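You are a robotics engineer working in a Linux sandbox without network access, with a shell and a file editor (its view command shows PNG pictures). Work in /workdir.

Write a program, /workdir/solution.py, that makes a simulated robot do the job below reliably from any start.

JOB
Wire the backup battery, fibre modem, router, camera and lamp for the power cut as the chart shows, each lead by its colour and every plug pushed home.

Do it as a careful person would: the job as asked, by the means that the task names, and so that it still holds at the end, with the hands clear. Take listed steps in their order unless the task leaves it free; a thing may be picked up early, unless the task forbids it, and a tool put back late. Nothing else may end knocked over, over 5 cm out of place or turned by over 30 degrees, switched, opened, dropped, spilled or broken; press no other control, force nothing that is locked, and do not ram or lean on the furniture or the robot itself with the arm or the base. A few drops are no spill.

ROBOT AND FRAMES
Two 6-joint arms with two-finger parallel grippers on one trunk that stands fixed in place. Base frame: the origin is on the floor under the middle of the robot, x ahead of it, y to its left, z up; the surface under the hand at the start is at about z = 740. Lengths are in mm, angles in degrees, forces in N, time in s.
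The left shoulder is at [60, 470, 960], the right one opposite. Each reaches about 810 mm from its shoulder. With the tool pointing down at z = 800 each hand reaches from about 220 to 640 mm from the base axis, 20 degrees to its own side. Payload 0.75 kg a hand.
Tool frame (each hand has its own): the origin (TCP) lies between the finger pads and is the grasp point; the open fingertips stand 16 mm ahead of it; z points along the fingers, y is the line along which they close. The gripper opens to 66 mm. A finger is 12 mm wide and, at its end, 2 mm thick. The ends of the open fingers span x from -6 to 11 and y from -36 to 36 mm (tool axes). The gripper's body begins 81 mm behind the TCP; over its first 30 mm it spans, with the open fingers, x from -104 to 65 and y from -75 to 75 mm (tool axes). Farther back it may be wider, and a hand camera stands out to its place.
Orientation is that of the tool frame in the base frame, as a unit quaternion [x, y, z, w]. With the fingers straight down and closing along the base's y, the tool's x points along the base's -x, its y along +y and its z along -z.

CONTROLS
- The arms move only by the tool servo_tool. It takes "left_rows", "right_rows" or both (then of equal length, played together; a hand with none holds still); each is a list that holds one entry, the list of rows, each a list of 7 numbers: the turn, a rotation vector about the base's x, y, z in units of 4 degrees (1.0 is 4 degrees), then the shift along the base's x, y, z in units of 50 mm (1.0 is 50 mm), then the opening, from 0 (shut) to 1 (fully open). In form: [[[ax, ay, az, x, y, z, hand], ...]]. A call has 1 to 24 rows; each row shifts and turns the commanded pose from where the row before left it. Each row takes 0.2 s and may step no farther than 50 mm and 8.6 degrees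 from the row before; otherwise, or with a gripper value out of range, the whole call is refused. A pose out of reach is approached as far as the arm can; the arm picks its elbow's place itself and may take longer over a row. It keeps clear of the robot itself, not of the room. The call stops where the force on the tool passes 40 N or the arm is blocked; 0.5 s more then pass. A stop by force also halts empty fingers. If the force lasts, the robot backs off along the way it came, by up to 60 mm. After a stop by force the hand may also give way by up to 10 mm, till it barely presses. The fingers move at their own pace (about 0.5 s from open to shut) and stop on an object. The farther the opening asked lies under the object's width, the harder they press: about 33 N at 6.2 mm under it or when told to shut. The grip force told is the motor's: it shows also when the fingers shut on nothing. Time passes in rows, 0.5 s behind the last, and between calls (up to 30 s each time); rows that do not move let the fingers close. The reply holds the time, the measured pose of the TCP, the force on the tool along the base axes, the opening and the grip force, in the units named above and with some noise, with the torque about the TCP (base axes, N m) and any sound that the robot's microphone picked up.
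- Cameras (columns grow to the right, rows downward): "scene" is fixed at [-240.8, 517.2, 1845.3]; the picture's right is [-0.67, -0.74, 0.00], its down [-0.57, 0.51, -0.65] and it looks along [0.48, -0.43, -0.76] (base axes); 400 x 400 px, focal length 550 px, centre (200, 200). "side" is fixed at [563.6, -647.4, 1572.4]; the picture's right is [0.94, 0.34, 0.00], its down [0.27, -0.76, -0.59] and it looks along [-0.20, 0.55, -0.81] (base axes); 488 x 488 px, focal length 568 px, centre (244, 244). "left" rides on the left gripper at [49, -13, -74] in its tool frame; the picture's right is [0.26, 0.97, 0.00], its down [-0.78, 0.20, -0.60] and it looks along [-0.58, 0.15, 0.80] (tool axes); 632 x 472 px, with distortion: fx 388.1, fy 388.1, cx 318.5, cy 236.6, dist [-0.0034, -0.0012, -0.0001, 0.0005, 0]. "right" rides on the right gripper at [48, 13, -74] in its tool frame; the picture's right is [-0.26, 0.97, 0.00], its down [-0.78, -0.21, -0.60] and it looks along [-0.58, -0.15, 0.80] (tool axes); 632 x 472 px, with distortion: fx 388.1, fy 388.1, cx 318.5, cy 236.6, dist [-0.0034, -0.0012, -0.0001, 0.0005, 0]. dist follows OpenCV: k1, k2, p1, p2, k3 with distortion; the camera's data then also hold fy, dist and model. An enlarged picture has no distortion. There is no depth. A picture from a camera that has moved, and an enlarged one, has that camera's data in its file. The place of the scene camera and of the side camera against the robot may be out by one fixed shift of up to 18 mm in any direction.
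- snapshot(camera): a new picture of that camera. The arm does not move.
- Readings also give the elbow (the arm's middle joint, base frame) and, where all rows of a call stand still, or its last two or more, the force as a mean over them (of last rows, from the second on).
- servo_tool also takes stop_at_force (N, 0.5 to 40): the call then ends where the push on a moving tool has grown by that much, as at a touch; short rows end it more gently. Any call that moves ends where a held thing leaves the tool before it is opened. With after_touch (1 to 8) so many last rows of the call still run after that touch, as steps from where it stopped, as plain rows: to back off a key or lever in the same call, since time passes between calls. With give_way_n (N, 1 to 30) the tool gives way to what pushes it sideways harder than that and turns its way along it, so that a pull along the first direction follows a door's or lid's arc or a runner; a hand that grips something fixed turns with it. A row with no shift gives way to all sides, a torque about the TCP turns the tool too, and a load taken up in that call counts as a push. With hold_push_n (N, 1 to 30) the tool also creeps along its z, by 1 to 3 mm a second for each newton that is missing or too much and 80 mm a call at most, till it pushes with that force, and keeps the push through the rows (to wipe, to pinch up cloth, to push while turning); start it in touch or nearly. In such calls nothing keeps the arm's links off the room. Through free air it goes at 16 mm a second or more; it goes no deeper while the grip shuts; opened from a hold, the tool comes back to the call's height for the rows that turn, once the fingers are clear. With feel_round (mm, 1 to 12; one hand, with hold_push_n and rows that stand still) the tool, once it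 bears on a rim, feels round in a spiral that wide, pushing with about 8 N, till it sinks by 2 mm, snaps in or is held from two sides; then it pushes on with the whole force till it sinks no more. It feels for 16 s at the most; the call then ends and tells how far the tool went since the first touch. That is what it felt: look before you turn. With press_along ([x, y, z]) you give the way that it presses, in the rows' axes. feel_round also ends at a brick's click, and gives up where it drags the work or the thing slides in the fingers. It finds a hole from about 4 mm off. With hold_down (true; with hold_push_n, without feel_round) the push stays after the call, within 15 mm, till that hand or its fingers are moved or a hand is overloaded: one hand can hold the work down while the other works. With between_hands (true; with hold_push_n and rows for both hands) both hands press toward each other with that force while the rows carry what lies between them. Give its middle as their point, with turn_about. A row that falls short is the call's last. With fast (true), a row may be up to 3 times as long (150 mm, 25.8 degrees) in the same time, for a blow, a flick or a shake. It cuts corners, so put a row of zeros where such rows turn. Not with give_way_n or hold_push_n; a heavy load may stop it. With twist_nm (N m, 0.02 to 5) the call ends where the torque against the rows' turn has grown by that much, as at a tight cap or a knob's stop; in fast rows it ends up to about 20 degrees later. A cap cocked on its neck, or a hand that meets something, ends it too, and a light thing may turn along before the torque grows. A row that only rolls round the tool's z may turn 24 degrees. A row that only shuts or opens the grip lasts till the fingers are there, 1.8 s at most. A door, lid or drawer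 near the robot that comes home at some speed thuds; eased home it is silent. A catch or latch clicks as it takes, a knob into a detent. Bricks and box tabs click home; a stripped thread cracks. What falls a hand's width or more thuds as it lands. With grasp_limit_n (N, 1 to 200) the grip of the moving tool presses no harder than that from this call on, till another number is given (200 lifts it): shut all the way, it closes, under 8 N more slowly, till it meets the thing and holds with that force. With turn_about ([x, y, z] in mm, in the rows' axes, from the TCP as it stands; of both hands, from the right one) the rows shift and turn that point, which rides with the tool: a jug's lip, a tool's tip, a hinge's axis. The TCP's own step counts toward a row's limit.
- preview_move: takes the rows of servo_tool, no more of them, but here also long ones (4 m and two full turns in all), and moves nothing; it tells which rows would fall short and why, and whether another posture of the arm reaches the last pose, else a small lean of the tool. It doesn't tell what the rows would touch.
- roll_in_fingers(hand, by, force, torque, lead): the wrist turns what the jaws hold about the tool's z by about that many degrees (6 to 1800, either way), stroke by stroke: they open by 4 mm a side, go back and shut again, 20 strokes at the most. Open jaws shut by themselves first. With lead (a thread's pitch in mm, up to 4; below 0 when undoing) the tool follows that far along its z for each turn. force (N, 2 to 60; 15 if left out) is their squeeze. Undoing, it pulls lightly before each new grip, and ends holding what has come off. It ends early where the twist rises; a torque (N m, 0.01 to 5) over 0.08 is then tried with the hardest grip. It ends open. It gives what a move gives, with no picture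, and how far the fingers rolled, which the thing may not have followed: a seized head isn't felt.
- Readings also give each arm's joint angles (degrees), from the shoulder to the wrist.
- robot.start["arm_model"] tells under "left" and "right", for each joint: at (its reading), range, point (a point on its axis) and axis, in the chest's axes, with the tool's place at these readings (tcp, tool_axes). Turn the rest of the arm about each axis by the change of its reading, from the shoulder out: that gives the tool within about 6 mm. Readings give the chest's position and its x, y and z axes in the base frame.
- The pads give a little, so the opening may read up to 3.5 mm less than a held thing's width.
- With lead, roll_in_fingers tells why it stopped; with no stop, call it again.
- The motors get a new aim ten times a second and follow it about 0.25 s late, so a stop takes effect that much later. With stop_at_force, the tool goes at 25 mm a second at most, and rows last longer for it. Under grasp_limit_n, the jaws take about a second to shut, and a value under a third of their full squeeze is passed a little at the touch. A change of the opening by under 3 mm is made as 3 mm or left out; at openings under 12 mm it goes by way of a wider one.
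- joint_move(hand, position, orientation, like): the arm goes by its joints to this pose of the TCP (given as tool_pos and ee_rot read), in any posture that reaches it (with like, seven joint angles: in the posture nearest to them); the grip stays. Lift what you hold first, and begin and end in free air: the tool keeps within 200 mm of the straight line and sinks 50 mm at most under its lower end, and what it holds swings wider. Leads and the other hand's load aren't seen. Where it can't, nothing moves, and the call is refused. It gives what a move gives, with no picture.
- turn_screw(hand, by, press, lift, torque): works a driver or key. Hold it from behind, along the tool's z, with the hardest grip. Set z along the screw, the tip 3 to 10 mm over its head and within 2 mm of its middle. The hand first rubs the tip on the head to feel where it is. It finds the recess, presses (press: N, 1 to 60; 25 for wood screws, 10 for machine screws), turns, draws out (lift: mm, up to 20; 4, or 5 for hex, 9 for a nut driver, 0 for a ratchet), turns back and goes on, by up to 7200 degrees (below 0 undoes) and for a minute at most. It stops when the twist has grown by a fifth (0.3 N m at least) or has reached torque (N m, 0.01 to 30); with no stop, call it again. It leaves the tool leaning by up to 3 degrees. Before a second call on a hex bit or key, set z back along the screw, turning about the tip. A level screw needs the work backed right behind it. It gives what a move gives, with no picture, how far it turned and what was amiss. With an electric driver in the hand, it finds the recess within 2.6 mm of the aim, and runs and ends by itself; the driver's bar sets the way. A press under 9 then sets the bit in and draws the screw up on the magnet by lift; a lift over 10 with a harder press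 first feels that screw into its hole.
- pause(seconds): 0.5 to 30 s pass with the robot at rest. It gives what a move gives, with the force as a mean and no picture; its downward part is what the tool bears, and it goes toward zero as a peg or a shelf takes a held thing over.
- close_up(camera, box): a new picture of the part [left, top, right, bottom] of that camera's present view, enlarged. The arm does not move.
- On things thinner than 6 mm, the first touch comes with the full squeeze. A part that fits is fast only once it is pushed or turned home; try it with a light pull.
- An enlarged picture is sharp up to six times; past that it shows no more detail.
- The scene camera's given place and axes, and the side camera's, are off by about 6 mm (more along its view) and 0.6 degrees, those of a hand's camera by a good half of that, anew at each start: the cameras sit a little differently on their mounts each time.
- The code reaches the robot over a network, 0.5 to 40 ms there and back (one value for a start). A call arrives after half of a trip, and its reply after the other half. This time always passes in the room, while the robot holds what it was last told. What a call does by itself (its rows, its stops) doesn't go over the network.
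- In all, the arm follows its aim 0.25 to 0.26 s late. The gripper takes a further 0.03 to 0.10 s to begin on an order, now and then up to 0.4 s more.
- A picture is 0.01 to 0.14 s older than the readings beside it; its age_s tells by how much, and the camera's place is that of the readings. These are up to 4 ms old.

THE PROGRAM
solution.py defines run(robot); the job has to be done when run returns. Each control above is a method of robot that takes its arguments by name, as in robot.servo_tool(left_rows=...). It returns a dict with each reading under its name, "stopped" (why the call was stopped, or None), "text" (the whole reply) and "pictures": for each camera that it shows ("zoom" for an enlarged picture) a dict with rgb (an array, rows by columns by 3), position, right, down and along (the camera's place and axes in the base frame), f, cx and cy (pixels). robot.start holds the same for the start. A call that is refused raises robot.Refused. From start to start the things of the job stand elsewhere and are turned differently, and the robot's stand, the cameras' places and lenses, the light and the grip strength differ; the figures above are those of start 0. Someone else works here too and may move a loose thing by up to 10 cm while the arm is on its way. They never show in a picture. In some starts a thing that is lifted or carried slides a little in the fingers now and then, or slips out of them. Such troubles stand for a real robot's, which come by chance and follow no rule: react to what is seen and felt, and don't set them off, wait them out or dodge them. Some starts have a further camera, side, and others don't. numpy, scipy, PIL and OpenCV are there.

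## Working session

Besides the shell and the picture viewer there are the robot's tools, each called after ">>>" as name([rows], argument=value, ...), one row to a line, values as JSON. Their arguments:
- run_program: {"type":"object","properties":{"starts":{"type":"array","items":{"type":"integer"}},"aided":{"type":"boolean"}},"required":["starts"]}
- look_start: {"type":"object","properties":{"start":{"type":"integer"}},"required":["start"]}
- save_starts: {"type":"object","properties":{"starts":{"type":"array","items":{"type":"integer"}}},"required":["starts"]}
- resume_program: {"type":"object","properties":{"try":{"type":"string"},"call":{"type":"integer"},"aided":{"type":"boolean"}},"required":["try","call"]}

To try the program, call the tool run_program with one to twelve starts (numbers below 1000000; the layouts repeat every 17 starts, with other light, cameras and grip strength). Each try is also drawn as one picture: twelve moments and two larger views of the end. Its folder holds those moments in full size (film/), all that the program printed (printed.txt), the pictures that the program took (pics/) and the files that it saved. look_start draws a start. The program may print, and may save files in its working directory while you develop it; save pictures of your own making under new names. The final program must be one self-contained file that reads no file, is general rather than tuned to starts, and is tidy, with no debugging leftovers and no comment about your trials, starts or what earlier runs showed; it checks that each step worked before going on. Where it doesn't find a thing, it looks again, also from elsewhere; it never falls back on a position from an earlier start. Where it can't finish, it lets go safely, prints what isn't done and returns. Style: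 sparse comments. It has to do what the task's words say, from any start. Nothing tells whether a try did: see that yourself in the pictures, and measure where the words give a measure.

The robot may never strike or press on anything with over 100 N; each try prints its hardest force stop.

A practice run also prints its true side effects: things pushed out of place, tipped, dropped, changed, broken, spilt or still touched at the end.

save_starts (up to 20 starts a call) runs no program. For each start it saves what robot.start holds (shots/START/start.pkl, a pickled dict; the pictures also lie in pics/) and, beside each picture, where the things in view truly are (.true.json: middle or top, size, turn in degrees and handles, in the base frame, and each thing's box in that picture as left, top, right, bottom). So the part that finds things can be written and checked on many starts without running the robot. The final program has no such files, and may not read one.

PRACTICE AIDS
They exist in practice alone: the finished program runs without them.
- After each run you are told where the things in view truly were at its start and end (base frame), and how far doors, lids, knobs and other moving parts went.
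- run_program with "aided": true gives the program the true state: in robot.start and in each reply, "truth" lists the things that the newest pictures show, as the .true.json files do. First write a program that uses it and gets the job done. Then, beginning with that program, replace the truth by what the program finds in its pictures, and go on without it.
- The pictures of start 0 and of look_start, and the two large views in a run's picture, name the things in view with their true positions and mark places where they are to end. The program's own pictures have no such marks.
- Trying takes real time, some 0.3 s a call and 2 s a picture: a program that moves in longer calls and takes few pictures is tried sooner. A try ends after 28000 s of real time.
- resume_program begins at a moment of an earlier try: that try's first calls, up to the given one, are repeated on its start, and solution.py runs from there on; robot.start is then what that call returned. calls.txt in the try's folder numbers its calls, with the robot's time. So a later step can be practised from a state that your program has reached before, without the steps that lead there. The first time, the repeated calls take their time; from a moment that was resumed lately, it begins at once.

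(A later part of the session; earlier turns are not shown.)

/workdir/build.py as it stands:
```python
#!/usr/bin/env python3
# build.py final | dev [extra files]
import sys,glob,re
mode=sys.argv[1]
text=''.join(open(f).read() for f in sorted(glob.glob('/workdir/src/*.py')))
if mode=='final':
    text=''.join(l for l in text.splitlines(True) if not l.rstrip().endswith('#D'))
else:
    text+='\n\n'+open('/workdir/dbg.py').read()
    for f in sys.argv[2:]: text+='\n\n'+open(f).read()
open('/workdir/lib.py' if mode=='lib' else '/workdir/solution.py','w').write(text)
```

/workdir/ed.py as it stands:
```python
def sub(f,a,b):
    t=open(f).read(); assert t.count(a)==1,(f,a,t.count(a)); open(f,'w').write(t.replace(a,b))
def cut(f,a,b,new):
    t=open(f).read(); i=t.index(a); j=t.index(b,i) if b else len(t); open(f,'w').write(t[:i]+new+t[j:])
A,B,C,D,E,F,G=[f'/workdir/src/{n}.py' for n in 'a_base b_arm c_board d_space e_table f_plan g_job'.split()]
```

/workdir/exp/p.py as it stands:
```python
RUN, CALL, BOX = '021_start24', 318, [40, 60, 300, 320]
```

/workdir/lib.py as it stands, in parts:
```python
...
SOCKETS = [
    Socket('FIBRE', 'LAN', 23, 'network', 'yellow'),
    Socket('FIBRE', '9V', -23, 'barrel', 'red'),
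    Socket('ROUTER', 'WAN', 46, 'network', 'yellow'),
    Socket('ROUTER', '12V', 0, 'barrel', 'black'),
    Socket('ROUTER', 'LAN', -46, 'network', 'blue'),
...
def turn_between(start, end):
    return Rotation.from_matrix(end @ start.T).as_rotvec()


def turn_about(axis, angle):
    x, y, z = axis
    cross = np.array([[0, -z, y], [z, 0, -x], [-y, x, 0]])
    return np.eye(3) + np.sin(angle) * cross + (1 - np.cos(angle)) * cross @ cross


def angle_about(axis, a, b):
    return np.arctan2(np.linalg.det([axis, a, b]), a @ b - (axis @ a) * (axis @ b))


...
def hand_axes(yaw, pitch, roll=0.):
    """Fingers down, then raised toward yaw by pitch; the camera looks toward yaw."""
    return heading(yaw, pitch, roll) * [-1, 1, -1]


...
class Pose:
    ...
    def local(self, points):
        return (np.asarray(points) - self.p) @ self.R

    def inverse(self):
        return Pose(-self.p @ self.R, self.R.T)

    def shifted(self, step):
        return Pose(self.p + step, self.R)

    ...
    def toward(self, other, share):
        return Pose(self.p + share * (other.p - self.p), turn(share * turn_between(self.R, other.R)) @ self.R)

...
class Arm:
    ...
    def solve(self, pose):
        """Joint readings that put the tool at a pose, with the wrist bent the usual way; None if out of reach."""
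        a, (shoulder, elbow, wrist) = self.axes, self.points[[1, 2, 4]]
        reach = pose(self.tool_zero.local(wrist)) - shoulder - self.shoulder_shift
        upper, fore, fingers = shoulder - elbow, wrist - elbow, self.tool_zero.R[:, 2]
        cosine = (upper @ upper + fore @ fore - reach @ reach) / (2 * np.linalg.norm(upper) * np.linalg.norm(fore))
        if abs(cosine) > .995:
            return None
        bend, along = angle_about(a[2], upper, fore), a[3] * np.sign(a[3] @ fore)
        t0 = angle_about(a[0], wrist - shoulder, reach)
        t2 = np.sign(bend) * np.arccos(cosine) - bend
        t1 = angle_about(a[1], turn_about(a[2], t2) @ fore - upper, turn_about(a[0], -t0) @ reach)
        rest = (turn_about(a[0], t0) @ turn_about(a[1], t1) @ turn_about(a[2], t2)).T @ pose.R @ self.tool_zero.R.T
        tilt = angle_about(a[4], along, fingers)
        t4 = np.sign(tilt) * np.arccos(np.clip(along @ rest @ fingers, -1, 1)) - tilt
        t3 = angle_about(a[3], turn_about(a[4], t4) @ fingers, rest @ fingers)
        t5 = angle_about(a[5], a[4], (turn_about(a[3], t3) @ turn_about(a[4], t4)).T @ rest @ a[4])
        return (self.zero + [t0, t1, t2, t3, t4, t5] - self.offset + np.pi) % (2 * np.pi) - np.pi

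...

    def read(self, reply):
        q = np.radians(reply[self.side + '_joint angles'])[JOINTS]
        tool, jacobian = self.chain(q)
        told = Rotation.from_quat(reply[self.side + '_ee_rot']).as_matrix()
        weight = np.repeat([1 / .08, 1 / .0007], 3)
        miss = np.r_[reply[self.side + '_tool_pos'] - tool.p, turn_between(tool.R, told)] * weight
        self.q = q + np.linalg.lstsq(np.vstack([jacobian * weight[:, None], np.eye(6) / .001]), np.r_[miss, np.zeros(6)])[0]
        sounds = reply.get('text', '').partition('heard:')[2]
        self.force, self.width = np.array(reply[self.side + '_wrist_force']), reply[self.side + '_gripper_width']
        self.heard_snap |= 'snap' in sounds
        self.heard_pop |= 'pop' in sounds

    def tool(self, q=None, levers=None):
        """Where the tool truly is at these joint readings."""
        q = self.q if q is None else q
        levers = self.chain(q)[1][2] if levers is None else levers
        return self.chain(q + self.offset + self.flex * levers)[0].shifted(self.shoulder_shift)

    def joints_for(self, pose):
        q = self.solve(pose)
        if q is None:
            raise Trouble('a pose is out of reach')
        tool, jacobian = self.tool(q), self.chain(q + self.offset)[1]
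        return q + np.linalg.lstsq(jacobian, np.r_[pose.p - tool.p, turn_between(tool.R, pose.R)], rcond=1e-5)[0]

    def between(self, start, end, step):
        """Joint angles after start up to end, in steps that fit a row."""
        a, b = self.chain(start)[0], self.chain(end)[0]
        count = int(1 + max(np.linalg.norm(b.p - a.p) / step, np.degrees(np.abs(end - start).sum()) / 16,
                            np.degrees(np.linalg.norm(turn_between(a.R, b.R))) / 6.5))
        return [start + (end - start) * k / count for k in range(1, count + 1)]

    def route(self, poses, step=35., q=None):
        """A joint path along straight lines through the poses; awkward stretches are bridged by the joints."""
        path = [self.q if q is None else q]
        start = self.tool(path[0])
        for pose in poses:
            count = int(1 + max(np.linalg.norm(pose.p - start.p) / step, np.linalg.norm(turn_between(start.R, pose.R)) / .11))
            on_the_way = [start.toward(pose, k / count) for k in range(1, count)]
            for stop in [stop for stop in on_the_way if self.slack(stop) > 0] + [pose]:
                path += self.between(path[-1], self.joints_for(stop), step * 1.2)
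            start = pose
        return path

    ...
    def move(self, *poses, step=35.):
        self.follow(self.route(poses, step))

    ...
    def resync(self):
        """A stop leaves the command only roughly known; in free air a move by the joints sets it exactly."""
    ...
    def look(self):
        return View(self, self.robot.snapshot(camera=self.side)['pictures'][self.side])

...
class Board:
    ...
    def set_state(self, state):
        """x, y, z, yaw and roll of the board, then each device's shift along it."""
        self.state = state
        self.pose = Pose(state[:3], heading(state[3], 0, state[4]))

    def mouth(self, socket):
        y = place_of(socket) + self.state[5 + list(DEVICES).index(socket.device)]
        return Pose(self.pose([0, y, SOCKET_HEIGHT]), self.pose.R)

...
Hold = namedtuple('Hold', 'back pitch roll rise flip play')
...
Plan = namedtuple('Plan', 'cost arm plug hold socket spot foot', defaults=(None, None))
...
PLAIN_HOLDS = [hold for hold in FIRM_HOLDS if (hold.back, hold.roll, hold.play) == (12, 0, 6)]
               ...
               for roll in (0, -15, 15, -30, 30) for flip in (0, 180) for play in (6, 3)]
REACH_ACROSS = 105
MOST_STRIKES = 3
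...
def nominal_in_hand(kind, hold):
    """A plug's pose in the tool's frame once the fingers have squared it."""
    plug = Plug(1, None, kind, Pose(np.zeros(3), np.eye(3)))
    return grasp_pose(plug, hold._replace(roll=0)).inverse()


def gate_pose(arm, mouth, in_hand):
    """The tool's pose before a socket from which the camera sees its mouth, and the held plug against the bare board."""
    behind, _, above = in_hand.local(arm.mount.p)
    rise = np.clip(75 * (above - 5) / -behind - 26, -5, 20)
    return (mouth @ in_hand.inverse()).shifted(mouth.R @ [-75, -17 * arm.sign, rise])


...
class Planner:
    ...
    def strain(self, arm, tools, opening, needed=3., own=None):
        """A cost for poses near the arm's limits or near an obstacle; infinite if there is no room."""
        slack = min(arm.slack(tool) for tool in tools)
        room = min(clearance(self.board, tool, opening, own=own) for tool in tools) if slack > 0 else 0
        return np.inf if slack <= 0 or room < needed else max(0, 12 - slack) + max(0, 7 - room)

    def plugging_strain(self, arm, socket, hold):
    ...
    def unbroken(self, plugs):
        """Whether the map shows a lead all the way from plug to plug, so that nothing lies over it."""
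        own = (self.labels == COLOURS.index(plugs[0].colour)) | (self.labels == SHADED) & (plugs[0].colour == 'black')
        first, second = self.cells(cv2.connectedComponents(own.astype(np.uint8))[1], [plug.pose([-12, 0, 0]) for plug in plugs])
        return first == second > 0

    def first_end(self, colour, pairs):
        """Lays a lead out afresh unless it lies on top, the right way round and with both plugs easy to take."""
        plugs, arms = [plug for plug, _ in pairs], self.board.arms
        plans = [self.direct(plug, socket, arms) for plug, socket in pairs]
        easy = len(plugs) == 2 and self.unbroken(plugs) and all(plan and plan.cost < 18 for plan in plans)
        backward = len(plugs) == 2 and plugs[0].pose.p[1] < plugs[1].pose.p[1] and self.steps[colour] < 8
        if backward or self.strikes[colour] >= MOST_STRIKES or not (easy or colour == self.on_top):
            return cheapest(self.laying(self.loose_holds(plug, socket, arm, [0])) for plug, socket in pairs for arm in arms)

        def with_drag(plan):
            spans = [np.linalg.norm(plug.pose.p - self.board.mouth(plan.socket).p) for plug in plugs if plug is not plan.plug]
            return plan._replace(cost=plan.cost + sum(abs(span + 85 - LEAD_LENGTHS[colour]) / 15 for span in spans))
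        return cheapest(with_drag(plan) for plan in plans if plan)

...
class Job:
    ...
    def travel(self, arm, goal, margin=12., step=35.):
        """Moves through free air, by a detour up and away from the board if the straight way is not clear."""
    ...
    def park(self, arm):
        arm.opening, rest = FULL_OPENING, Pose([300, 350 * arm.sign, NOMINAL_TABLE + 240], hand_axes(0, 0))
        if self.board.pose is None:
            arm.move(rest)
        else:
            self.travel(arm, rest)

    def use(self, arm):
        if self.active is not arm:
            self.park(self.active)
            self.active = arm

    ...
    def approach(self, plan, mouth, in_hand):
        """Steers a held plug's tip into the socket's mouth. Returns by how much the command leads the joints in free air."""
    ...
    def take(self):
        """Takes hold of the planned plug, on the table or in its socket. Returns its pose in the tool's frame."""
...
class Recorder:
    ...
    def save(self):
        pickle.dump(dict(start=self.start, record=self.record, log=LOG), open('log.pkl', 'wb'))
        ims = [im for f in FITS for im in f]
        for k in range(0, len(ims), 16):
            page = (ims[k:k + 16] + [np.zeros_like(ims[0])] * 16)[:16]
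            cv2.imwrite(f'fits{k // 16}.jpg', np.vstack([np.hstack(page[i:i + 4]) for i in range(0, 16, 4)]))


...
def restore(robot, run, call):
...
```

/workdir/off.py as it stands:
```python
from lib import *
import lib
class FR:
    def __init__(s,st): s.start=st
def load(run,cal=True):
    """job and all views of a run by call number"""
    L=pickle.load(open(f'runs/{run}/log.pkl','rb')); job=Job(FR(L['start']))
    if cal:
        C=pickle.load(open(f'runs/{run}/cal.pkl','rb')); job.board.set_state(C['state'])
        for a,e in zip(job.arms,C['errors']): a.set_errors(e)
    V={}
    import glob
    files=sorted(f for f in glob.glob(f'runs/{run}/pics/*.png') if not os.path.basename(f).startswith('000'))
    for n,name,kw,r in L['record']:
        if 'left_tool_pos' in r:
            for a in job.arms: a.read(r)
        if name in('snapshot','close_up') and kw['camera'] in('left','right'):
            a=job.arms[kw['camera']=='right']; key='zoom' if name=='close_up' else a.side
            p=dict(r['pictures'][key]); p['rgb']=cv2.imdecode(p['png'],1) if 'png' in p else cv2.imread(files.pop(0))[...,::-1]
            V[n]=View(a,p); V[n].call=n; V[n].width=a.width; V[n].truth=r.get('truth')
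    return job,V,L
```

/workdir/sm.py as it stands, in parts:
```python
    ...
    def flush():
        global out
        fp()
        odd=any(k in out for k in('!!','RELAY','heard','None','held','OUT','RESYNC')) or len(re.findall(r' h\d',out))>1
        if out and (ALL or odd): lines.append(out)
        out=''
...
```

```bash
cd /workdir && grep -n "lamp" src_old3/d_space.py src_old2/d_space.py; python3 sm.py -a 019 021 | grep -E "==|LAM" | grep -v RELAY | cut -c1-150
```

```text
src_old3/d_space.py:6:    router, camera, lamp = (DEVICES[name].y for name in ('ROUTER', 'CAMERA', 'LAMP'))
src_old3/d_space.py:8:                    (16, 74, camera - 21, camera + 21, 0, 124), (17, 65, lamp - 23, lamp + 23, 145, 177),
src_old3/d_space.py:9:                    (45, 65, lamp - 6, lamp + 6, 0, 160)]
src_old2/d_space.py:6:    router, camera, lamp = (DEVICES[name].y for name in ('ROUTER', 'CAMERA', 'LAMP'))
src_old2/d_space.py:8:                    (16, 74, camera - 21, camera + 21, 0, 124), (17, 65, lamp - 23, lamp + 23, 145, 177),
src_old2/d_space.py:9:                    (45, 65, lamp - 6, lamp + 6, 0, 160)]
== 019_start11 yyyyyyywgywbwwrryBBBBBBBBBBbBBBBBBBBBBBBBBBBBBBBBBBBBBBBBBBBBBBBBBBBBBBBBBBBBBBBBBBBBBBBBBBBBBBBBBBBBBBBBBBBBBBBBBBBBBBBBBBBBBBBBBBBBBB
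    None:LAMP5V None:CAMERA5V None:CAMERALAN None:BACKUPUSBB None:BACKUPUSBA None:BACKUP12V None:BACKUP9V None:ROUTERLAN None:ROUTER12V None:ROUTERWAN
    None:LAMP5V None:CAMERA5V None:CAMERALAN None:BACKUPUSBB None:BACKUPUSBA None:BACKUP12V None:BACKUP9V None:ROUTERLAN None:ROUTER12V None:ROUTERWAN
   not done: the green plug for LAMP 5V
== 019_start13 yyybbwwwwwrrBBgg t2158 calls 1130 gaps -1.4..1.2
   1072 LAM gre c23 r 12,25,0;6 i97 p91 g12.1 h73 s0.7* F9 x-0.9
== 019_start14 ggyywwbrrBBbbbbbbbbb t2806 calls 1385 gaps -0.7..1.6
   84 LAM gre c8 r 12,20,0;6 i91 p81 g11.7 h94 s1.2 s0.6* F9 x-1.2
== 019_start15 wwwwwyyggggrrbbbBBBBB t2939 calls 1358 gaps -1.2..1.2
   623 LAM gre c6 r 12,20,0;6 i87 p81 g11.8 h80 s1.1 s0.3* F16 x-0.7
== 019_start16 yyyyyrrwwwwbbwwbbggBBwwbbwwbwbwwbwbwwbbww t3995 calls 2167 gaps -1.0..0.8
    None:LAMP5V None:CAMERA5V None:CAMERALAN None:BACKUPUSBB None:BACKUPUSBA None:BACKUP12V None:ROUTERLAN None:ROUTER12V
    None:LAMP5V None:CAMERA5V None:CAMERALAN None:BACKUPUSBB None:BACKUPUSBA None:BACKUP12V None:ROUTERLAN None:ROUTER12V
   955 LAM gre c6 r 12,20,0;6 i89 p92 g11.9 h89 s0.4* F18 x-1.0
== 019_start17 yywwwbbbbbbggBBrr t2048 calls 1095 gaps -1.1..1.3
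    None:LAMP5V None:CAMERALAN None:BACKUPUSBB None:BACKUP9V None:ROUTERLAN None:ROUTER12V None:FIBRE9V
   795 LAM gre c21 r 12,30,0;6 i100 p93 g11.9 h75 s1.2 s1.0 s1.0* F12 x-2.0
== 019_start18 yyrrwww t1497 calls 764 gaps -1.0..1.5
   not done: the green plug for LAMP 5V
== 019_start19 yyywwggbbBBBbrrgbbb t3052 calls 1573 gaps -1.3..2.4
   479 LAM gre c7 r 12,20,0;6 i88 p84 g11.9 h82 s0.9* F24 x-1.2
   711 CAM blu c5 r 12,25,0;6 i82 p65 g12.8 h100 s0.3* F16 x-1.5 None:LAMP5V None:BACKUPUSBB None:BACKUP12V None:BACKUP9V None:ROUTERLAN None:FIBRE9V
   1136 LAM gre c22 r 16,35,0;6 i84 p81 g11.9 h81 s1.1 s0.8* F20 x-0.3 !! 1199 no loose plug can be taken
== 019_start20 bbggggw t1422 calls 715 gaps -1.2..0.3
   193 LAM gre c4 r 12,25,0;6 i94 p85 g11.8 h78 s0.4* F18 x0.3
== 019_start21 wwwyyybggBBrrbbbbbbb t2588 calls 1426 gaps -1.5..0.9
   577 LAM gre c10 r 12,20,0;6 i86 p83 g11.8 h79 s0.2* F14 x-0.4
== 019_start22 yywwgggbrrBBbb t2256 calls 1186 gaps -1.7..0.3
   359 LAM gre c2 r 12,25,0;6 i95 p80 g11.8 h78 s0.4 F12 x-6.0 h81 !! 395 the right arm was held up: stopped in row 4 (right hand): 
    None:LAMP5V
   491 LAM gre c6 r 16,30,0;6 i92 p81 g11.8 h69 s0.2* F16 x1.3
== 019_start23 yybbwwwggggBBrr t2109 calls 1100 gaps -0.7..1.1
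   576 LAM gre c14 r 12,20,0;6 i91 p76 g11.9 h90 roll-4 !! 589 the green plug has slipped
   672 LAM gre c27 r 16,20,0;6 i87 p79 g11.9 h85 roll6 s0.3 F12 x-7.6 h81 s0.2 F44 x1.0 OUT3.7 !! 740 a pose is out of reach
== 021_start24 yyrrbbwwwggBB t2747 calls 917 gaps -1.3..1.1
   734 LAM gre c15 r 12,20,0;6 i86 p84 g11.8 h77 s0.7* F9 x-1.8
== 021_start25 yywwbbrrggB t3117 calls 1022 gaps -1.8..1.0
   665 LAM gre c17 r 12,20,0;6 i85 p83 g12.0 h85 s0.6* F20 x-0.5
== 021_start26 yybbbwwggggrrBBB t2925 calls 1059 gaps -0.8..1.3
   514 LAM gre c3 r 12,25,0;6 i83 p76 g12.0 h80 s0.7 F12 x-8.0 h83 s0.3 F12 x-8.1 !! 575 the green plug does not go in
    None:LAMP5V
   677 LAM gre c8 r 16,20,0;6 i84 p56 g11.8 h71 roll-5 !! 693 the green plug has slipped
   720 LAM gre c14 r 9,45,0;6 i86 p75 g11.8 h94 s0.8* F14 x-0.4
== 021_start27 wwyybbbbbggrrrBB t3051 calls 1117 gaps -0.9..1.8
   734 LAM gre c10 r 12,20,0;6 i84 p83 g11.8 h98 s1.3 s0.5* F16 x-2.3
== 021_start28 yywwwwgbgrrrBBb t3790 calls 1282 gaps -1.2..0.1
    None:LAMP5V !! 1101 no loose plug can be taken
   not done: the green plug for LAMP 5V
== 021_start29 yyggwwrrrrbBBBBBBBBBB t4751 calls 1901 gaps -1.1..1.2
   215 LAM gre c4 r 12,25,0;6 i93 p44 g12.0 h87 s0.9* F14 x-1.7 RESYNC
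== 021_start30 yywbbwwwgggBBBBBBBBBrr t4842 calls 1901 gaps -1.4..1.0
   740 LAM gre c12 r 12,20,0;6 i94 p89 g11.8 h80 s0.7* F7 x-1.5
== 021_start31 yywwgggrrrbbBB t2773 calls 979 gaps -1.3..1.3
   327 LAM gre c8 r 12,20,0;6 i84 p79 g11.8 h77 roll-5 !! 351 the right arm was held up: stopped in row 2 (right hand): 
    None:LAMP5V
   464 LAM gre c12 r 16,25,0;6 i93 p93 g11.9 h67 roll5 s0.2 F30 x-2.1 held-up F0 x-2.4 h59 roll-6 s0.6* F14 x0.1
== 021_start32 wwyybbyggrrBBBB t2618 calls 938 gaps -0.8..1.0
   552 LAM gre c23 r 12,20,-10;6 i92 p83 g12.2 h77 roll6 s0.7 F12 x-7.7 h74 s0.2* F20 x-1.3
== 021_start33 yybbbrrwwwwwwggBB t2926 calls 1100 gaps -1.8..1.8
    None:LAMP5V None:CAMERALAN None:BACKUPUSBB None:BACKUPUSBA None:ROUTERLAN !! 732 the white plug is no longer where it was
   846 LAM gre c6 r 12,20,0;6 i89 p83 g11.8 h77 s0.1* F14 x-0.9 RESYNC
== 021_start35 yyyyrrywwwybbggyBByyyyyyyyyy t4084 calls 1577 gaps -1.4..1.2
   800 LAM gre c6 r 12,20,0;6 i85 p74 g11.9 h88 s0.1 F12 x-7.2 h82 s0.6* F16 x-2.4
== 021_start37 yyggwwbbbbbrrbrrBBbbbbbbbbbbbbbb t4445 calls 1901 gaps -0.9..1.2
   217 LAM gre c5 r 12,25,0;6 i88 p89 g11.8 h93 s1.3 s0.4* F16 x0.0
```

```bash
cd /workdir && python3 - <<'EOF'
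import pickle,glob,numpy as np
for run in sorted(glob.glob('runs/02[01]*')+glob.glob('runs/019*')):
    try: L=pickle.load(open(run+'/log.pkl','rb'))
    except Exception as e: print(run,e); continue
    Q=np.degrees([m[4] for m in L['log']])
    print(run[5:],Q.min(0).round(),Q.max(0).round())
EOF
grep -h -i "robot itself\|out of reach" runs/0*/dbg.txt runs/0*/printed.txt | cut -c1-260 | sort | uniq | head -20
```

```text
019_start11 [ -19.  -19.   37. -175.    4. -175.] [ 74.  62. 150.  83.  99. 166.]
019_start13 [ -14.  -16.   31.  -68.    5. -143.] [ 69.  64. 142. 110.  99. 154.]
019_start14 [   2.  -18.   35.  -69.   14. -156.] [ 71.  59. 137.  98. 106. 166.]
019_start15 [  -8.  -16.   38.  -83.    9. -170.] [ 69.  64. 136.  88. 101. 163.]
019_start16 [  -3.  -26.   16.  -65.   12. -164.] [ 70.  64. 140.  65. 106. 175.]
019_start17 [  -0.  -17.   37. -124.    9. -155.] [ 67.  64. 142. 101. 106. 169.]
019_start18 [  4. -30.  10. -98.   8. -87.] [ 79.  70. 147.  63. 127. 156.]
019_start19 [   3.  -18.   15. -140.   10. -166.] [ 70.  65. 142.  69. 119. 174.]
019_start20 [ -8. -16.  11. -71.  10. -73.] [ 65.  71. 135.  84. 119. 155.]
019_start21 [   1.  -17.   34.  -94.    6. -160.] [ 73.  59. 138. 102. 107. 161.]
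019_start22 [  -9.  -17.   27.  -65.   13. -145.] [ 71.  64. 134. 117. 107. 160.]
019_start23 [  -8.  -16.   35.  -77.    5. -140.] [ 69.  59. 141.  99.  96. 165.]
020_start20 [ -18.  -23.   67.  -86.   15. -117.] [ 75.  32. 129.  50. 115. 152.]
021_start24 [ -34.  -37.   33. -127.    9. -118.] [ 89.  59. 141. 107. 116. 160.]
021_start25 [ -35.  -39.   33. -127.    6. -146.] [ 90.  59. 145. 101. 115. 156.]
021_start26 [ -20.  -29.   29. -125.    7. -121.] [ 82.  61. 139. 122. 116. 160.]
021_start27 [ -42.  -24.   33. -131.    6. -158.] [ 82.  61. 140.  88. 117. 160.]
021_start28 [ -68.  -52.   16. -133.    6. -167.] [ 85.  63. 146. 101. 126. 166.]
021_start29 [   4.  -20.   17. -137.   13. -165.] [ 84.  70. 135.  87. 116. 164.]
021_start30 [ -55.  -46.   19. -147.    7. -143.] [ 91.  71. 145. 114. 116. 167.]
021_start31 [ -34.  -38.   24. -136.   10.  -93.] [ 90.  61. 140.  96. 123. 165.]
021_start32 [ -42.  -39.   29. -130.    5. -104.] [ 88.  59. 141.  95. 119. 161.]
021_start33 [  -6.  -31.   25. -123.    5. -149.] [ 82.  62. 135. 139. 118. 157.]
021_start35 [  -4.  -39.   29. -126.    7. -151.] [ 87.  59. 140. 124. 116. 169.]
021_start37 [  -8.  -20.   25. -125.   10. -150.] [ 78.  67. 135. 105. 116. 170.]
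  NOTE 1035 1553.6 None ["left hand out of reach, approached as far as the arm can: row 20 (row 20: the arm would meet the robot's body; short by 3.0 mm and 1.0 degrees)"]
  NOTE 1130 1722.4 None ["left hand out of reach, approached as far as the arm can: row 1 (row 1: the arm would meet the robot's body; short by 3.0 mm and 0.0 degrees)"]
  NOTE 1157 1764.2 None ["right hand out of reach, approached as far as the arm can: row 1 (row 1: the arm would meet the robot's body; short by 3.0 mm and 0.0 degrees)"]
  NOTE 1183 1805.3 None ["left hand out of reach, approached as far as the arm can: row 1 (row 1: the arm would meet the robot's body; short by 7.0 mm and 0.0 degrees)"]
  NOTE 1299 1925.5 None ["left hand out of reach, approached as far as the arm can: row 1 (row 1: the arm would meet the robot's body; short by 4.0 mm and 0.0 degrees)"]
  NOTE 1397 2037.3 None ["right hand out of reach, approached as far as the arm can: row 18 (row 18: the arm would meet the robot's body; short by 5.0 mm and 2.0 degrees)"]
  NOTE 1398 2041.9 None ['right hand out of reach, approached as far as the arm can: row 19 (row 19: the arm is stretched; short by 5.0 mm and 3.0 degrees)']
  NOTE 1459 2154.2 None ["right hand out of reach, approached as far as the arm can: row 7 (row 7: the arm would meet the robot's body; short by 7.0 mm and 4.0 degrees)"]
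  NOTE 1592 2635.5 None ["left hand out of reach, approached as far as the arm can: row 1 (row 1: the arm would meet the robot's body; short by 4.0 mm and 0.0 degrees)"]
  NOTE 1855 3040.3 None ['left hand out of reach, approached as far as the arm can: row 14 (row 14: joint 6 at its end (1 is at the shoulder); short by 3.0 mm and 3.0 degrees)']
  NOTE 2039 3352.0 None ['right hand out of reach, approached as far as the arm can: row 18 (row 18: the arm is stretched; short by 4.0 mm and 0.0 degrees)']
  NOTE 215.0 None ["right hand out of reach, approached as far as the arm can: row 5 (row 5: the arm would meet the robot's body; short by 6.0 mm and 4.0 degrees)"]
  NOTE 215.7 None ["right hand out of reach, approached as far as the arm can: row 1 (row 1: the arm would meet the robot's body; short by 4.0 mm and 2.0 degrees)"]
  NOTE 216.5 None ["right hand out of reach, approached as far as the arm can: row 1 (row 1: the arm would meet the robot's body; short by 4.0 mm and 2.0 degrees)"]
  NOTE 217.2 None ["right hand out of reach, approached as far as the arm can: row 1 (row 1: the arm would meet the robot's body; short by 4.0 mm and 2.0 degrees)"]
  NOTE 217.9 None ["right hand out of reach, approached as far as the arm can: row 1 (row 1: the arm would meet the robot's body; short by 5.0 mm and 2.0 degrees)"]
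  NOTE 218.7 None ["right hand out of reach, approached as far as the arm can: row 1 (row 1: the arm would meet the robot's body; short by 8.0 mm and 2.0 degrees)"]
  NOTE 31 55.6 None ['right hand out of reach, approached as far as the arm can: row 8 (row 8: joint 6 at its end (1 is at the shoulder); short by 15.0 mm and 5.0 degrees)']
  NOTE 33 59.5 None ['right hand out of reach, approached as far as the arm can: row 7 (row 7: joint 6 at its end (1 is at the shoulder); short by 8.0 mm and 3.0 degrees)']
  NOTE 42.8 None ['left hand out of reach, approached as far as the arm can: row 13 (row 13: joint 6 at its end (1 is at the shoulder); short by 1.0 mm and 3.0 degrees)']
```

```bash
cd /workdir && cat lg.py; awk '/^PLAN 327/,/^PLAN 464/' runs/021_start31/dbg.txt | cut -c1-220 | head -30; python3 lg.py 021_start31 340-352 | cut -c1-200
```

```text
import sys,pickle,numpy as np
np.set_printoptions(precision=1,suppress=True,linewidth=200)
# lg.py run a-b : command vs measured joints
L=pickle.load(open(f'runs/{sys.argv[1]}/log.pkl','rb')); a,b=map(int,sys.argv[2].split('-'))
R={n:(name,kw,r) for n,name,kw,r in L['record']}
for _,n,side,c,q,sag,F,w in L['log']:
    if a<=n<=b:
        name,kw,r=R[n]; rows=len(kw[side+'_rows'][0])
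        extra=[l for l in r['text'].split('\n') if not l.startswith(('left_','right_','chest','clock','stops so far'))]
        print(n,side[0],rows,'q',np.degrees(q).round().astype(int),'c-q',np.degrees(c-q),'sag',np.degrees(sag) if '-s' in sys.argv else '','p',np.round(r[side+'_tool_pos']).astype(int),'F',F.round().astype(int),w,(' '.join(extra))[:int(sys.argv[3]) if len(sys.argv)>3 else 150])
PLAN 327 Socket(device='LAMP', label='5V', y=0, kind='usb-c', colour='green') 8 right (12, 20, 0, 0.7, 0, 6) None
   fit 329 v2 green usb-c 0.79 [ 0.23  0.06 -0.67  0.19  1.78  1.26]
   at grasp [ 0.39  0.07 -0.87] [ 0.99 -0.53  0.26]
   grip 11.8 13
   plug at [-154.42 -234.13    4.2 ] in hand [-8.43 -0.   18.41]
   dangle [-185. -234.  170.] -72 20 (0, 0, 0, 0)
   dangle [-185. -234.  343.] -54 45 (0, 0, 0, 0)
   dangle [-185. -234.  478.] -54 60 (0, 0, 15, 0)
   dangle [-110.  -11.  478.] -60 60 (0, 0, 30, 20)
   dangle [-112.  -33.  424.] -60 60 (0, 0, 30, 0)
   dangle [-129. -196.  329.] -60 35 (0, 0, 0, 0)
   dangle [-139. -291.  191.] -60 15 (0, 0, 0, 0)
   fit 348 v1 green usb-c 0.71 [-0.36  0.17 -0.2  -0.16 -1.16  0.05]
   fit 348 v1 green usb-c 0.71 [-0.54  0.26 -0.36  5.3  -1.26 -0.38]
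   fit 348 v1 green usb-c 0.77 [-0.19  0.12  0.02 -5.82 -1.68 -0.06]
   fit 348 v1 green usb-c 0.44 [-0.07  0.34 -0.3  11.89 -0.98 -0.44]
   fit 348 v1 green usb-c 0.57 [ -0.14  -0.06  -0.01 -11.21   0.44  -0.83]
   fit 348 v1 green usb-c 0.41 [ 0.44  0.39 -0.08 17.76 -1.5  -0.33]
   fit 348 v1 green usb-c 0.57 [ -0.68  -0.23   0.06 -18.04  -0.06  -1.6 ]
   fit 348 v1 green usb-c 0.24 [ 2.74 -0.08 -0.05 -0.09  0.12  0.69]
   fit 348 v1 green usb-c 0.50 [-1.99  0.12  0.24  0.05  0.17 -0.37]
   fit 348 v1 green usb-c 0.51 [-0.8   0.2  -0.11  0.65  9.28 -0.36]
   fit 348 v1 green usb-c 0.73 [-0.09  0.15  0.01  0.66 -9.34  0.79]
   held 0.77 [-0.19  0.12  0.33] [-5.82 -1.68 -0.06]
   socket [-0.   -0.13 -0.73] 11.8
CHECKPOINT 348
  NOTE 351 604.3 stopped in row 2 (right hand): the force on the tool passed its limit at 48 N (the readings are from after the stop); the commanded pose is now the measured one ['stopped in row 2 (right hand): the force
TROUBLE 351 the right arm was held up: stopped in row 2 (right hand): the force on the tool passed its limit at 48 N (the readings are from after the stop); the commanded pose is now the measured one
   fit 361 v1 green usb-c 0.00 [0. 0. 0. 0. 0. 0.]
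   fit 363 v1 green usb-c 0.00 [0. 0. 0. 0. 0. 0.]
340 r 11 q [ 66   1  98 -56 110 115] c-q [ 0.1 -0.8  0.8 -0.1 -0.1  1.7] sag  p [ 315 -283 1116] F [ 0  0 -5] 11.8 right joints allow a turn about the tool's z of: [60.0, -290.0]
341 r 8 q [ 73  -6  90 -79 111  90] c-q [ 0.1 -0.9  1.  -0.6  0.1  2.1] sag  p [ 309 -276 1253] F [ 0  0 -4] 11.8 right joints allow a turn about the tool's z of: [80.0, -260.0]
342 r 19 q [  75   47   24 -102   99   70] c-q [-0.3 -2.7  5.5 -0.9  1.   3.8] sag  p [ 380  -39 1247] F [ -4 -14  -6] 11.8 right joints allow a turn about the tool's z of: [100.0, -240.0]
344 r 7 q [ 73  34  45 -81 105  83] c-q [-0.3 -2.8  3.1 -0.3  0.3  2.7] sag  p [ 381  -80 1195] F [3 9 1] 11.8 right joints allow a turn about the tool's z of: [90.0, -250.0]
345 r 16 q [ 57  10  84 -49 108 113] c-q [-0.2 -1.1  1.5  0.  -0.4  2. ] sag  p [ 365 -265 1103] F [5 9 2] 11.8 right joints allow a turn about the tool's z of: [60.0, -280.0]
346 r 14 q [ 39  -2 119 -33  71 117] c-q [-0.1 -0.1  0.8 -0.8 -0.8  1.2] sag  p [ 357 -361  953] F [ 5  5 -1] 11.8 right joints allow a turn about the tool's z of: [50.0, -290.0]
347 r 17 q [ 21  10 133 -15  21  39] c-q [ 0.1  1.2 -0.1 -4.9 -2.2  5.2] sag  p [ 393 -360  816] F [-6  1  2] 11.8 right joints allow a turn about the tool's z of: [130.0, -210.0]
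349 r 7 q [ 13  16 130   4  15  14] c-q [ 0.2  1.   0.1 -3.4 -2.7  3.5] sag  p [ 423 -383  795] F [-6  0  2] 11.8 right joints allow a turn about the tool's z of: [160.0, -190.0]
350 r 4 q [ 12  18 126   5  17  12] c-q [-0.2  1.5 -1.2 -2.3 -2.4  2.5] sag  p [ 439 -382  795] F [-29  -4  11] 11.8 right joints allow a turn about the tool's z of: [160.0, -190.0]
351 r 2 q [ 12  18 126   5  19  12] c-q [-0.4  2.9 -3.5 -2.5 -2.3  2.8] sag  p [ 437 -382  796] F [-6 -1  4] 11.8 right joints allow a turn about the tool's z of: [160.0, -190.0] stopped in row 2 (rig
352 r 23 q [ 44  22 114 -16  59 148] c-q [-0.2  0.3  0.   0.4 -1.8  0. ] sag  p [ 329 -274  814] F [-5 -5  1] 11.8 right joints allow a turn about the tool's z of: [20.0, -320.0]
```

```bash
cd /workdir && python3 - <<'EOF'
from ed import *
sub(B,'''        """Joint readings that put the tool at a pose, with the wrist bent the usual way; None if out of reach."""''',
'''        """Joint readings that put the tool at a pose, with the wrist bent down if it can be; None if out of reach."""''')
cut(B,"        t4 = np.sign(tilt) * np.arccos","    def read(",'''        for way in (np.sign(tilt), -np.sign(tilt)):
            t4 = way * np.arccos(np.clip(along @ rest @ fingers, -1, 1)) - tilt
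            t3 = angle_about(a[3], turn_about(a[4], t4) @ fingers, rest @ fingers)
            t5 = angle_about(a[5], a[4], (turn_about(a[3], t3) @ turn_about(a[4], t4)).T @ rest @ a[4])
            q = (self.zero + [t0, t1, t2, t3, t4, t5] - self.offset + np.pi) % (2 * np.pi) - np.pi
            if abs(q[3]) < np.radians(140):
                return q

    def slack(self, pose):
        """How many degrees a pose keeps from the joints' limits and from a straight elbow or wrist."""
        q = self.solve(pose)
        if q is None:
            return -90.
        room = np.degrees(np.minimum(q - self.limits[:, 0], self.limits[:, 1] - q))
        _, _, elbow, twist, wrist, _ = np.degrees(q)
        if wrist < 0:
            return min(room.min() - 2, 166 - elbow, -5 - wrist, wrist + 35, 40 - abs(twist), 3)
        return min(room.min() - 2, 150 - elbow, elbow - 20, wrist - 6, 140 - abs(twist))

''')
cut(B,"            on_the_way = [start.toward","            start = pose",'''            stops = [start.toward(pose, k / count) for k in range(1, count)]
            stops, last = [self.joints_for(stop) for stop in stops if self.slack(stop) > 0], self.joints_for(pose)
            for stop in [stop for stop in stops if np.sign(path[-1][4]) == np.sign(stop[4]) == np.sign(last[4])] + [last]:
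                path += self.between(path[-1], stop, step * 1.2)
''')
EOF
cat exp/full.py; ls runs/021_start28/ck*.pkl | head -3
cat > exp/flip.py <<'EOF'
def run(robot):
    import traceback
    robot = Recorder(robot); sys.stdout = open('dbg.txt', 'w', buffering=1)
    try:
        job, _ = restore(robot, RUN, CALL); arm = job.arms[1]; socket = SOCKETS[-1]; mouth = job.board.mouth(socket)
        for a in job.arms: a.heard_snap = a.stopped = False
        def st(tag, goal): print(tag, robot.calls, np.degrees(arm.q).round(), 'c-q', np.degrees(arm.command - arm.q), 'err', goal.local(arm.tool().p), np.degrees(turn_between(goal.R, arm.tool().R)), arm.force)
        job.use(arm)
        for pitch, y, yaw in ((35, -250, -80), (40, -380, 60), (30, -100, 0)):
            ih = nominal_in_hand(socket.kind, Hold(12, pitch, 0, .7, 0, 6)); home = mouth @ ih.inverse()
            arm.opening = 12
            start = job.board.pose @ Pose([-140, y, 100], hand_axes(yaw, pitch)); print('slack', arm.slack(start), arm.slack(home), arm.slack(gate_pose(arm, mouth, ih)))
            try:
                job.travel(arm, start); st('start', start); arm.stopped = True; arm.resync(); st('resynced', start)
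                g = gate_pose(arm, mouth, ih); job.travel(arm, g, step=25); st('gate', g)
                arm.look()
                plan = Plan(0, arm, None, None, socket)
                job.approach(plan, mouth.shifted(mouth.R[:, 0] * -4), ih); st('mouth', home)
                arm.move(home.shifted(mouth.R[:, 0] * -2)); st('home', home)
                for cam, in (('side',), ('scene',)):
                    if cam in robot.start['pictures']:
                        p = robot.start['pictures'][cam]; v = mouth([30, 0, 110]) - p['position']; u = np.array([v @ p['right'], v @ p['down']]) / (v @ p['along']) * p['f'] + [p['cx'], p['cy']]
                        robot.close_up(camera=cam, box=np.r_[u - 45, u + 45].round().tolist())
                arm.move(home.shifted(mouth.R[:, 0] * -55), step=15)
            except (Trouble, robot.Refused) as t: print('TROUBLE', t)
        job.park(arm); st('park', arm.tool())
    except Exception: print(traceback.format_exc())
    finally: robot.save(); sys.stdout.flush()
EOF
ck=$(ls runs/021_start28/ck*.pkl | sed 's/.*ck//;s/.pkl//' | sort -n | head -1); echo "RUN, CALL = '021_start28', $ck" > exp/at.py; cat exp/at.py; ./build.py dev exp/at.py exp/flip.py; head -5 runs/021_start28/calls.txt; grep -c . runs/021_start28/calls.txt
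```

```text
plain_run = run


def run(robot):
    import traceback
    robot = Recorder(robot); t = time.time()
    sys.stdout = open('dbg.txt', 'w', buffering=1)
    try:
        plain_run(robot)
    except Exception:
        print(traceback.format_exc())
    finally:
        print('time', time.time() - t, robot.calls); robot.save(); sys.stdout.flush()


plain_calibrate = Job.calibrate


def calibrate_and_chart(job, arm):
    plain_calibrate(job, arm)
    if arm.side == 'left':
        job.travel(arm, Pose([300, 130, 930], hand_axes(-10, 25)))
        cv2.imwrite('chart.png', arm.zoom(job.board.pose([[150, -150, 130], [150, 150, 330], [150, 150, 130], [150, -150, 330]])).rgb[..., ::-1])


Job.calibrate = calibrate_and_chart
runs/021_start28/ck1027.pkl
runs/021_start28/ck1042.pkl
runs/021_start28/ck1057.pkl
RUN, CALL = '021_start28', 86
1 2.4 s servo_tool
2 6.1 s servo_tool
3 6.1 s snapshot
4 12.8 s servo_tool
5 12.8 s snapshot
1282
```

>>> resume_program(try="021_start28", call=86)

```text
start 28: the program ran to its end; ended at 302 s after 86 calls; force stops 0; side effects: none; picture: runs/024_start28/film.png
truly, at the start (base frame, mm): yellow lead middle [390.0, -30.0, 744.0]; yellow plug middle [392.0, 154.0, 746.0], turned -5.0 degrees; yellow plug middle [425.0, -210.0, 747.0], turned -160.0 degrees; white lead middle [403.0, -324.0, 743.0]; white plug middle [407.0, -122.0, 745.0], turned 1.0 degrees; white plug middle [396.0, -523.0, 744.0], turned 179.0 degrees; black lead middle [309.0, -91.0, 746.0]; black plug middle [345.0, 105.0, 746.0], turned -19.0 degrees; black plug middle [329.0, -291.0, 746.0], turned -168.0 degrees; green lead middle [305.0, -269.0, 743.0]; green plug middle [349.0, -47.0, 745.0], turned -14.0 degrees; green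 plug middle [267.0, -490.0, 744.0], turned 173.0 degrees; red lead middle [306.0, -36.0, 743.0]; red plug middle [261.0, 209.0, 746.0], turned 11.0 degrees; red plug middle [362.0, -278.0, 746.0], turned -169.0 degrees; blue lead middle [293.0, -126.0, 744.0]
truly, at the end (base frame, mm): yellow lead middle [390.0, -30.0, 744.0]; yellow plug middle [392.0, 154.0, 746.0], turned -5.0 degrees; yellow plug middle [425.0, -210.0, 747.0], turned -160.0 degrees; white lead middle [403.0, -324.0, 743.0]; white plug middle [407.0, -122.0, 745.0], turned 1.0 degrees; white plug middle [396.0, -523.0, 744.0], turned 179.0 degrees; black lead middle [309.0, -91.0, 746.0]; black plug middle [345.0, 105.0, 746.0], turned -19.0 degrees; black plug middle [329.0, -291.0, 746.0], turned -168.0 degrees; green lead middle [305.0, -269.0, 743.0]; green plug middle [349.0, -47.0, 745.0], turned -14.0 degrees; green plug middle [267.0, -490.0, 744.0], turned 173.0 degrees; red lead middle [306.0, -36.0, 743.0]; red plug middle [261.0, 209.0, 746.0], turned 11.0 degrees; red plug middle [362.0, -278.0, 746.0], turned -169.0 degrees; blue lead middle [293.0, -126.0, 744.0]
```

```bash
cd /workdir && cut -c1-230 runs/024_start28/dbg.txt; ls runs/024_start28/pics
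```

```text
slack 17.072670254068555 3 3
start 88 [ 42.  10. 133. -35.  63. 144.] c-q [-0.68  0.82 -0.46  0.19 -1.51  0.02] err [-0.45 -2.02 -2.64] [-1.3  -0.32  0.68] [-3.4 -3.8  2. ]
   resync [-0.93  0.27 -0.06  0.34 -1.59 -0.28] [-0.09 -0.26 -0.77  0.07  0.06 -0.18] [ 0.09  0.86 -0.13 -0.07 -0.06  0.18]
resynced 89 [ 42.  11. 133. -35.  63. 144.] c-q [-0.09 -0.26 -0.77  0.07  0.06 -0.18] err [ 1.34 -2.56  0.04] [-1.74  0.08  0.71] [-4.2 -4.9  2.2]
gate 91 [  2.   7. 157.   5. -19.  -4.] c-q [ 0.19 -0.23  0.09  0.42 -0.26 -0.12] err [-0.34 -2.26  2.17] [-0.25  0.31 -0.03] [1.6 0.6 2.8]
   settled 0.44299349727231635 [-1.04 -0.05  0.44] [-0.2  -0.19  0.74]
mouth 103 [ -3.  14. 144.  -6. -14.   2.] c-q [ 0.16 -0.29 -0.55  0.96 -0.09 -0.53] err [ 6.22 -1.16 -4.09] [-0.16 -0.29  0.59] [-5.2  0.2  3.1]
home 104 [ -2.  15. 143.  -4. -12.   1.] c-q [ 0.37 -0.22 -0.67  0.64 -0.3  -0.63] err [ 1.45 -0.82 -1.07] [-0.15  0.11  0.13] [-6.  -0.7  3. ]
slack 6.321372357405238 3 2.916666894620704
start 109 [ -43.    6.  144.   53.   54. -146.] c-q [ 0.07 -0.4  -0.77 -0.28  0.4   0.87] err [-1.89 -2.09  2.68] [-0.15 -0.83  0.05] [-4.5  2.9  2.6]
   resync [-0.18 -0.95 -0.37 -0.43  0.48  0.57] [ 0.05  0.15 -0.87  0.1   0.27  0.02] [-0.05  0.45 -0.03 -0.1  -0.27 -0.02]
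resynced 110 [ -43.    7.  144.   53.   54. -146.] c-q [ 0.05  0.15 -0.87  0.1   0.27  0.02] err [ 0.1  -1.74  3.89] [-0.15 -0.5   0.  ] [-3.7  2.9  1.5]
gate 112 [  3.  13. 160.   4. -32.  -2.] c-q [ 0.17 -0.05 -0.7   0.43 -0.39  0.36] err [1.72 1.72 3.02] [-0.08  0.76  0.64] [-3.5  0.7  5. ]
   settled 1.0045119896837047 [-1.68 -1.    0.01] [-0.47  0.77  0.76]
   settled 0.31740001261033884 [-0.73  0.03 -0.32] [0.32 0.62 0.31]
mouth 132 [ -3.  15. 147.  -4. -22.   1.] c-q [ 0.34 -0.41 -0.78  0.41  0.37 -0.19] err [ 4.69 -1.45 -5.68] [ 0.48  0.25 -0.36] [-4.9  0.1  3.8]
home 133 [ -2.  16. 146.  -2. -22.  -0.] c-q [ 0.21 -0.15 -0.71  0.12 -0.37 -0.38] err [ 3.48 -0.43 -1.03] [ 0.12  0.12 -0.36] [-4.1 -0.9  4.4]
slack 12.33599061473555 -1.6543192938720153 2.4165776739017257
start 137 [ 58.   6. 138. -54.  32. 103.] c-q [ 0.24 -1.19 -0.83 -0.13  0.26  0.33] err [ 2.88  0.43 -0.41] [-0.04  0.38  0.19] [ 1.5 -0.6 -4.6]
   resync [-0.01 -0.64 -0.43  0.02  0.18  0.03] [-0.13 -0.19 -0.67 -0.18 -0.01 -0.32] [ 0.13  0.79 -0.23  0.18  0.01  0.32]
resynced 138 [ 59.   6. 138. -54.  32. 104.] c-q [-0.13 -0.19 -0.67 -0.18 -0.01 -0.32] err [5.39 0.77 2.31] [-0.32  0.76 -0.12] [-3.2 -5.2  0.4]
gate 139 [  2.   3. 154.  10.  -6. -10.] c-q [-0.31 -0.47  0.42 -0.51 -1.13  0.62] err [-3.71  0.16 -0.3 ] [-0.28  0.08  0.62] [ 5.4  2.2 -4.9]
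   settled 2.847603006451029 [-1.12  2.85 -0.04] [-0.22  0.2   0.6 ]
   settled 1.4257521067771624 [-1.41  1.37  0.39] [0.18 0.11 0.13]
   settled 0.3040349008223792 [-1.68 -0.13 -0.28] [0.23 0.03 0.61]
mouth 167 [ -3.  14. 141. -15.  -4.  12.] c-q [ 0.22 -0.21 -0.93  0.58  0.38 -0.64] err [ 7.32 -1.42 -3.39] [ 0.49  0.03 -0.22] [-5.3 -0.4  2.7]
home 168 [ -2.  14. 140. -10.  -3.   6.] c-q [ 0.16 -0.2  -0.79  0.2   0.02 -0.34] err [ 1.84  0.96 -0.17] [-0.44  0.23  0.89] [-6.  -0.1  2.2]
park 172 [ 26. -16. 122.  -2.  74.  27.] c-q [ 0.12 -0.78 -1.04  0.01  0.06  0.31] err [0. 0. 0.] [0. 0. 0.] [ 1.7 -1.3 -4. ]
109_left.json
109_left.png
116_right.json
116_right.png
130_zoom.json
130_zoom.png
131_zoom.json
131_zoom.png
139_right.json
139_right.png
162_zoom.json
162_zoom.png
163_zoom.json
163_zoom.png
169_right.json
169_right.png
199_zoom.json
199_zoom.png
200_zoom.json
200_zoom.png
```

```bash
cd /workdir && python3 - <<'EOF'
import cv2,numpy as np
ims=[cv2.resize(cv2.imread(f'runs/024_start28/pics/{n}_zoom.png'),(400,400)) for n in (130,162,199,131,163,200)]
cv2.imwrite('v/a.png',np.vstack([np.hstack(ims[:3]),np.hstack(ims[3:])]))
EOF
```

```text
(no output)
```

View /workdir/v/a.png

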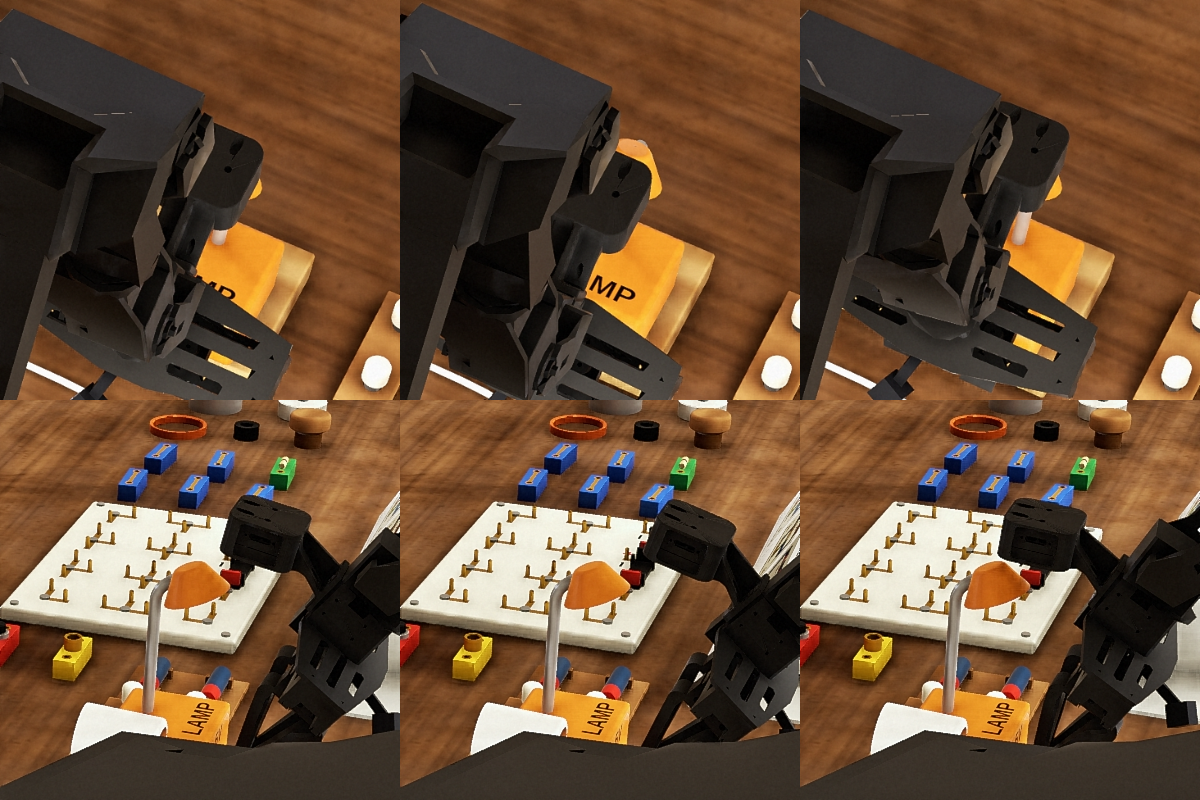

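```bash
cd /workdir && python3 - <<'EOF'
from ed import *
sub(F,'''        return np.inf if slack <= 0 or room < needed else max(0, 12 - slack) + max(0, 7 - room)
''','''        if slack <= 0 or room < needed or np.ptp([arm.solve(tool)[3] for tool in tools]) > np.radians(70):
            return np.inf
        return max(0, 12 - slack) + max(0, 7 - room)
''')
sub(F,"self.unbroken(plugs) and all(plan and plan.cost < 18 for plan in plans)","self.unbroken(plugs) and any(plan and plan.cost < 18 for plan in plans)")
sub(F,'''        """Lays a lead out afresh unless it lies on top, the right way round and with both plugs easy to take."""''','''        """Lays a lead out afresh unless it lies on top, the right way round and with a plug that is easy to take."""''')
sub(F,"REACH_ACROSS = 105","REACH_ACROSS = 85")
EOF
./build.py lib; cat > t33.py <<'EOF'
from off import *
import glob
class R:
    start=None; calls=0
run='021_start28'; ck=86
job,_=restore(R(),run,ck); pl=job.planner; arm=job.arms[1]; st=job.board.state.copy()
for y in (-150,-135,-120,-100,-70,0):
  for socket in SOCKETS[-2:]:
    s=''
    for x in (430,450,470,490,510,530,550):
        st[:2]=x,y; job.board.set_state(st); pl.known={}
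        c=[(pl.plugging_strain(arm,socket,h),h.pitch) for h in PLAIN_HOLDS]
        s+=' | %d: %.0f@%d'%(x,*min(c))
    print(y,socket.device[:3],s)
EOF
python3 t33.py
```

```text
-150 CAM  | 430: 11@20 | 450: 8@20 | 470: 6@20 | 490: 5@20 | 510: 4@20 | 530: 4@20 | 550: 4@25
-150 LAM  | 430: 10@35 | 450: 10@40 | 470: 10@40 | 490: 10@40 | 510: 10@40 | 530: 9@45 | 550: 9@45
-135 CAM  | 430: 10@20 | 450: 7@20 | 470: 6@20 | 490: 4@20 | 510: 4@20 | 530: 4@20 | 550: 3@25
-135 LAM  | 430: 10@35 | 450: 10@40 | 470: 10@40 | 490: 10@40 | 510: 10@40 | 530: 9@45 | 550: 9@45
-120 CAM  | 430: 9@20 | 450: 6@20 | 470: 4@20 | 490: 4@20 | 510: 4@20 | 530: 3@40 | 550: 2@25
-120 LAM  | 430: 10@35 | 450: 10@40 | 470: 10@40 | 490: 10@40 | 510: 10@40 | 530: 9@45 | 550: 9@45
-100 CAM  | 430: 6@20 | 450: 4@20 | 470: 4@20 | 490: 4@25 | 510: 1@40 | 530: 2@25 | 550: 2@25
-100 LAM  | 430: 10@35 | 450: 10@40 | 470: 10@40 | 490: 10@40 | 510: 10@40 | 530: 9@45 | 550: 9@45
-70 CAM  | 430: 3@25 | 450: 2@25 | 470: 2@35 | 490: 1@40 | 510: 0@45 | 530: 0@45 | 550: 0@45
-70 LAM  | 430: 10@40 | 450: 10@40 | 470: 10@40 | 490: 10@40 | 510: 10@40 | 530: 9@45 | 550: 9@45
0 CAM  | 430: 0@45 | 450: 0@45 | 470: 0@45 | 490: 0@45 | 510: 0@45 | 530: 0@45 | 550: 0@45
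0 LAM  | 430: 9@30 | 450: 6@30 | 470: 5@35 | 490: 4@40 | 510: 1@40 | 530: 2@40 | 550: 3@45
```

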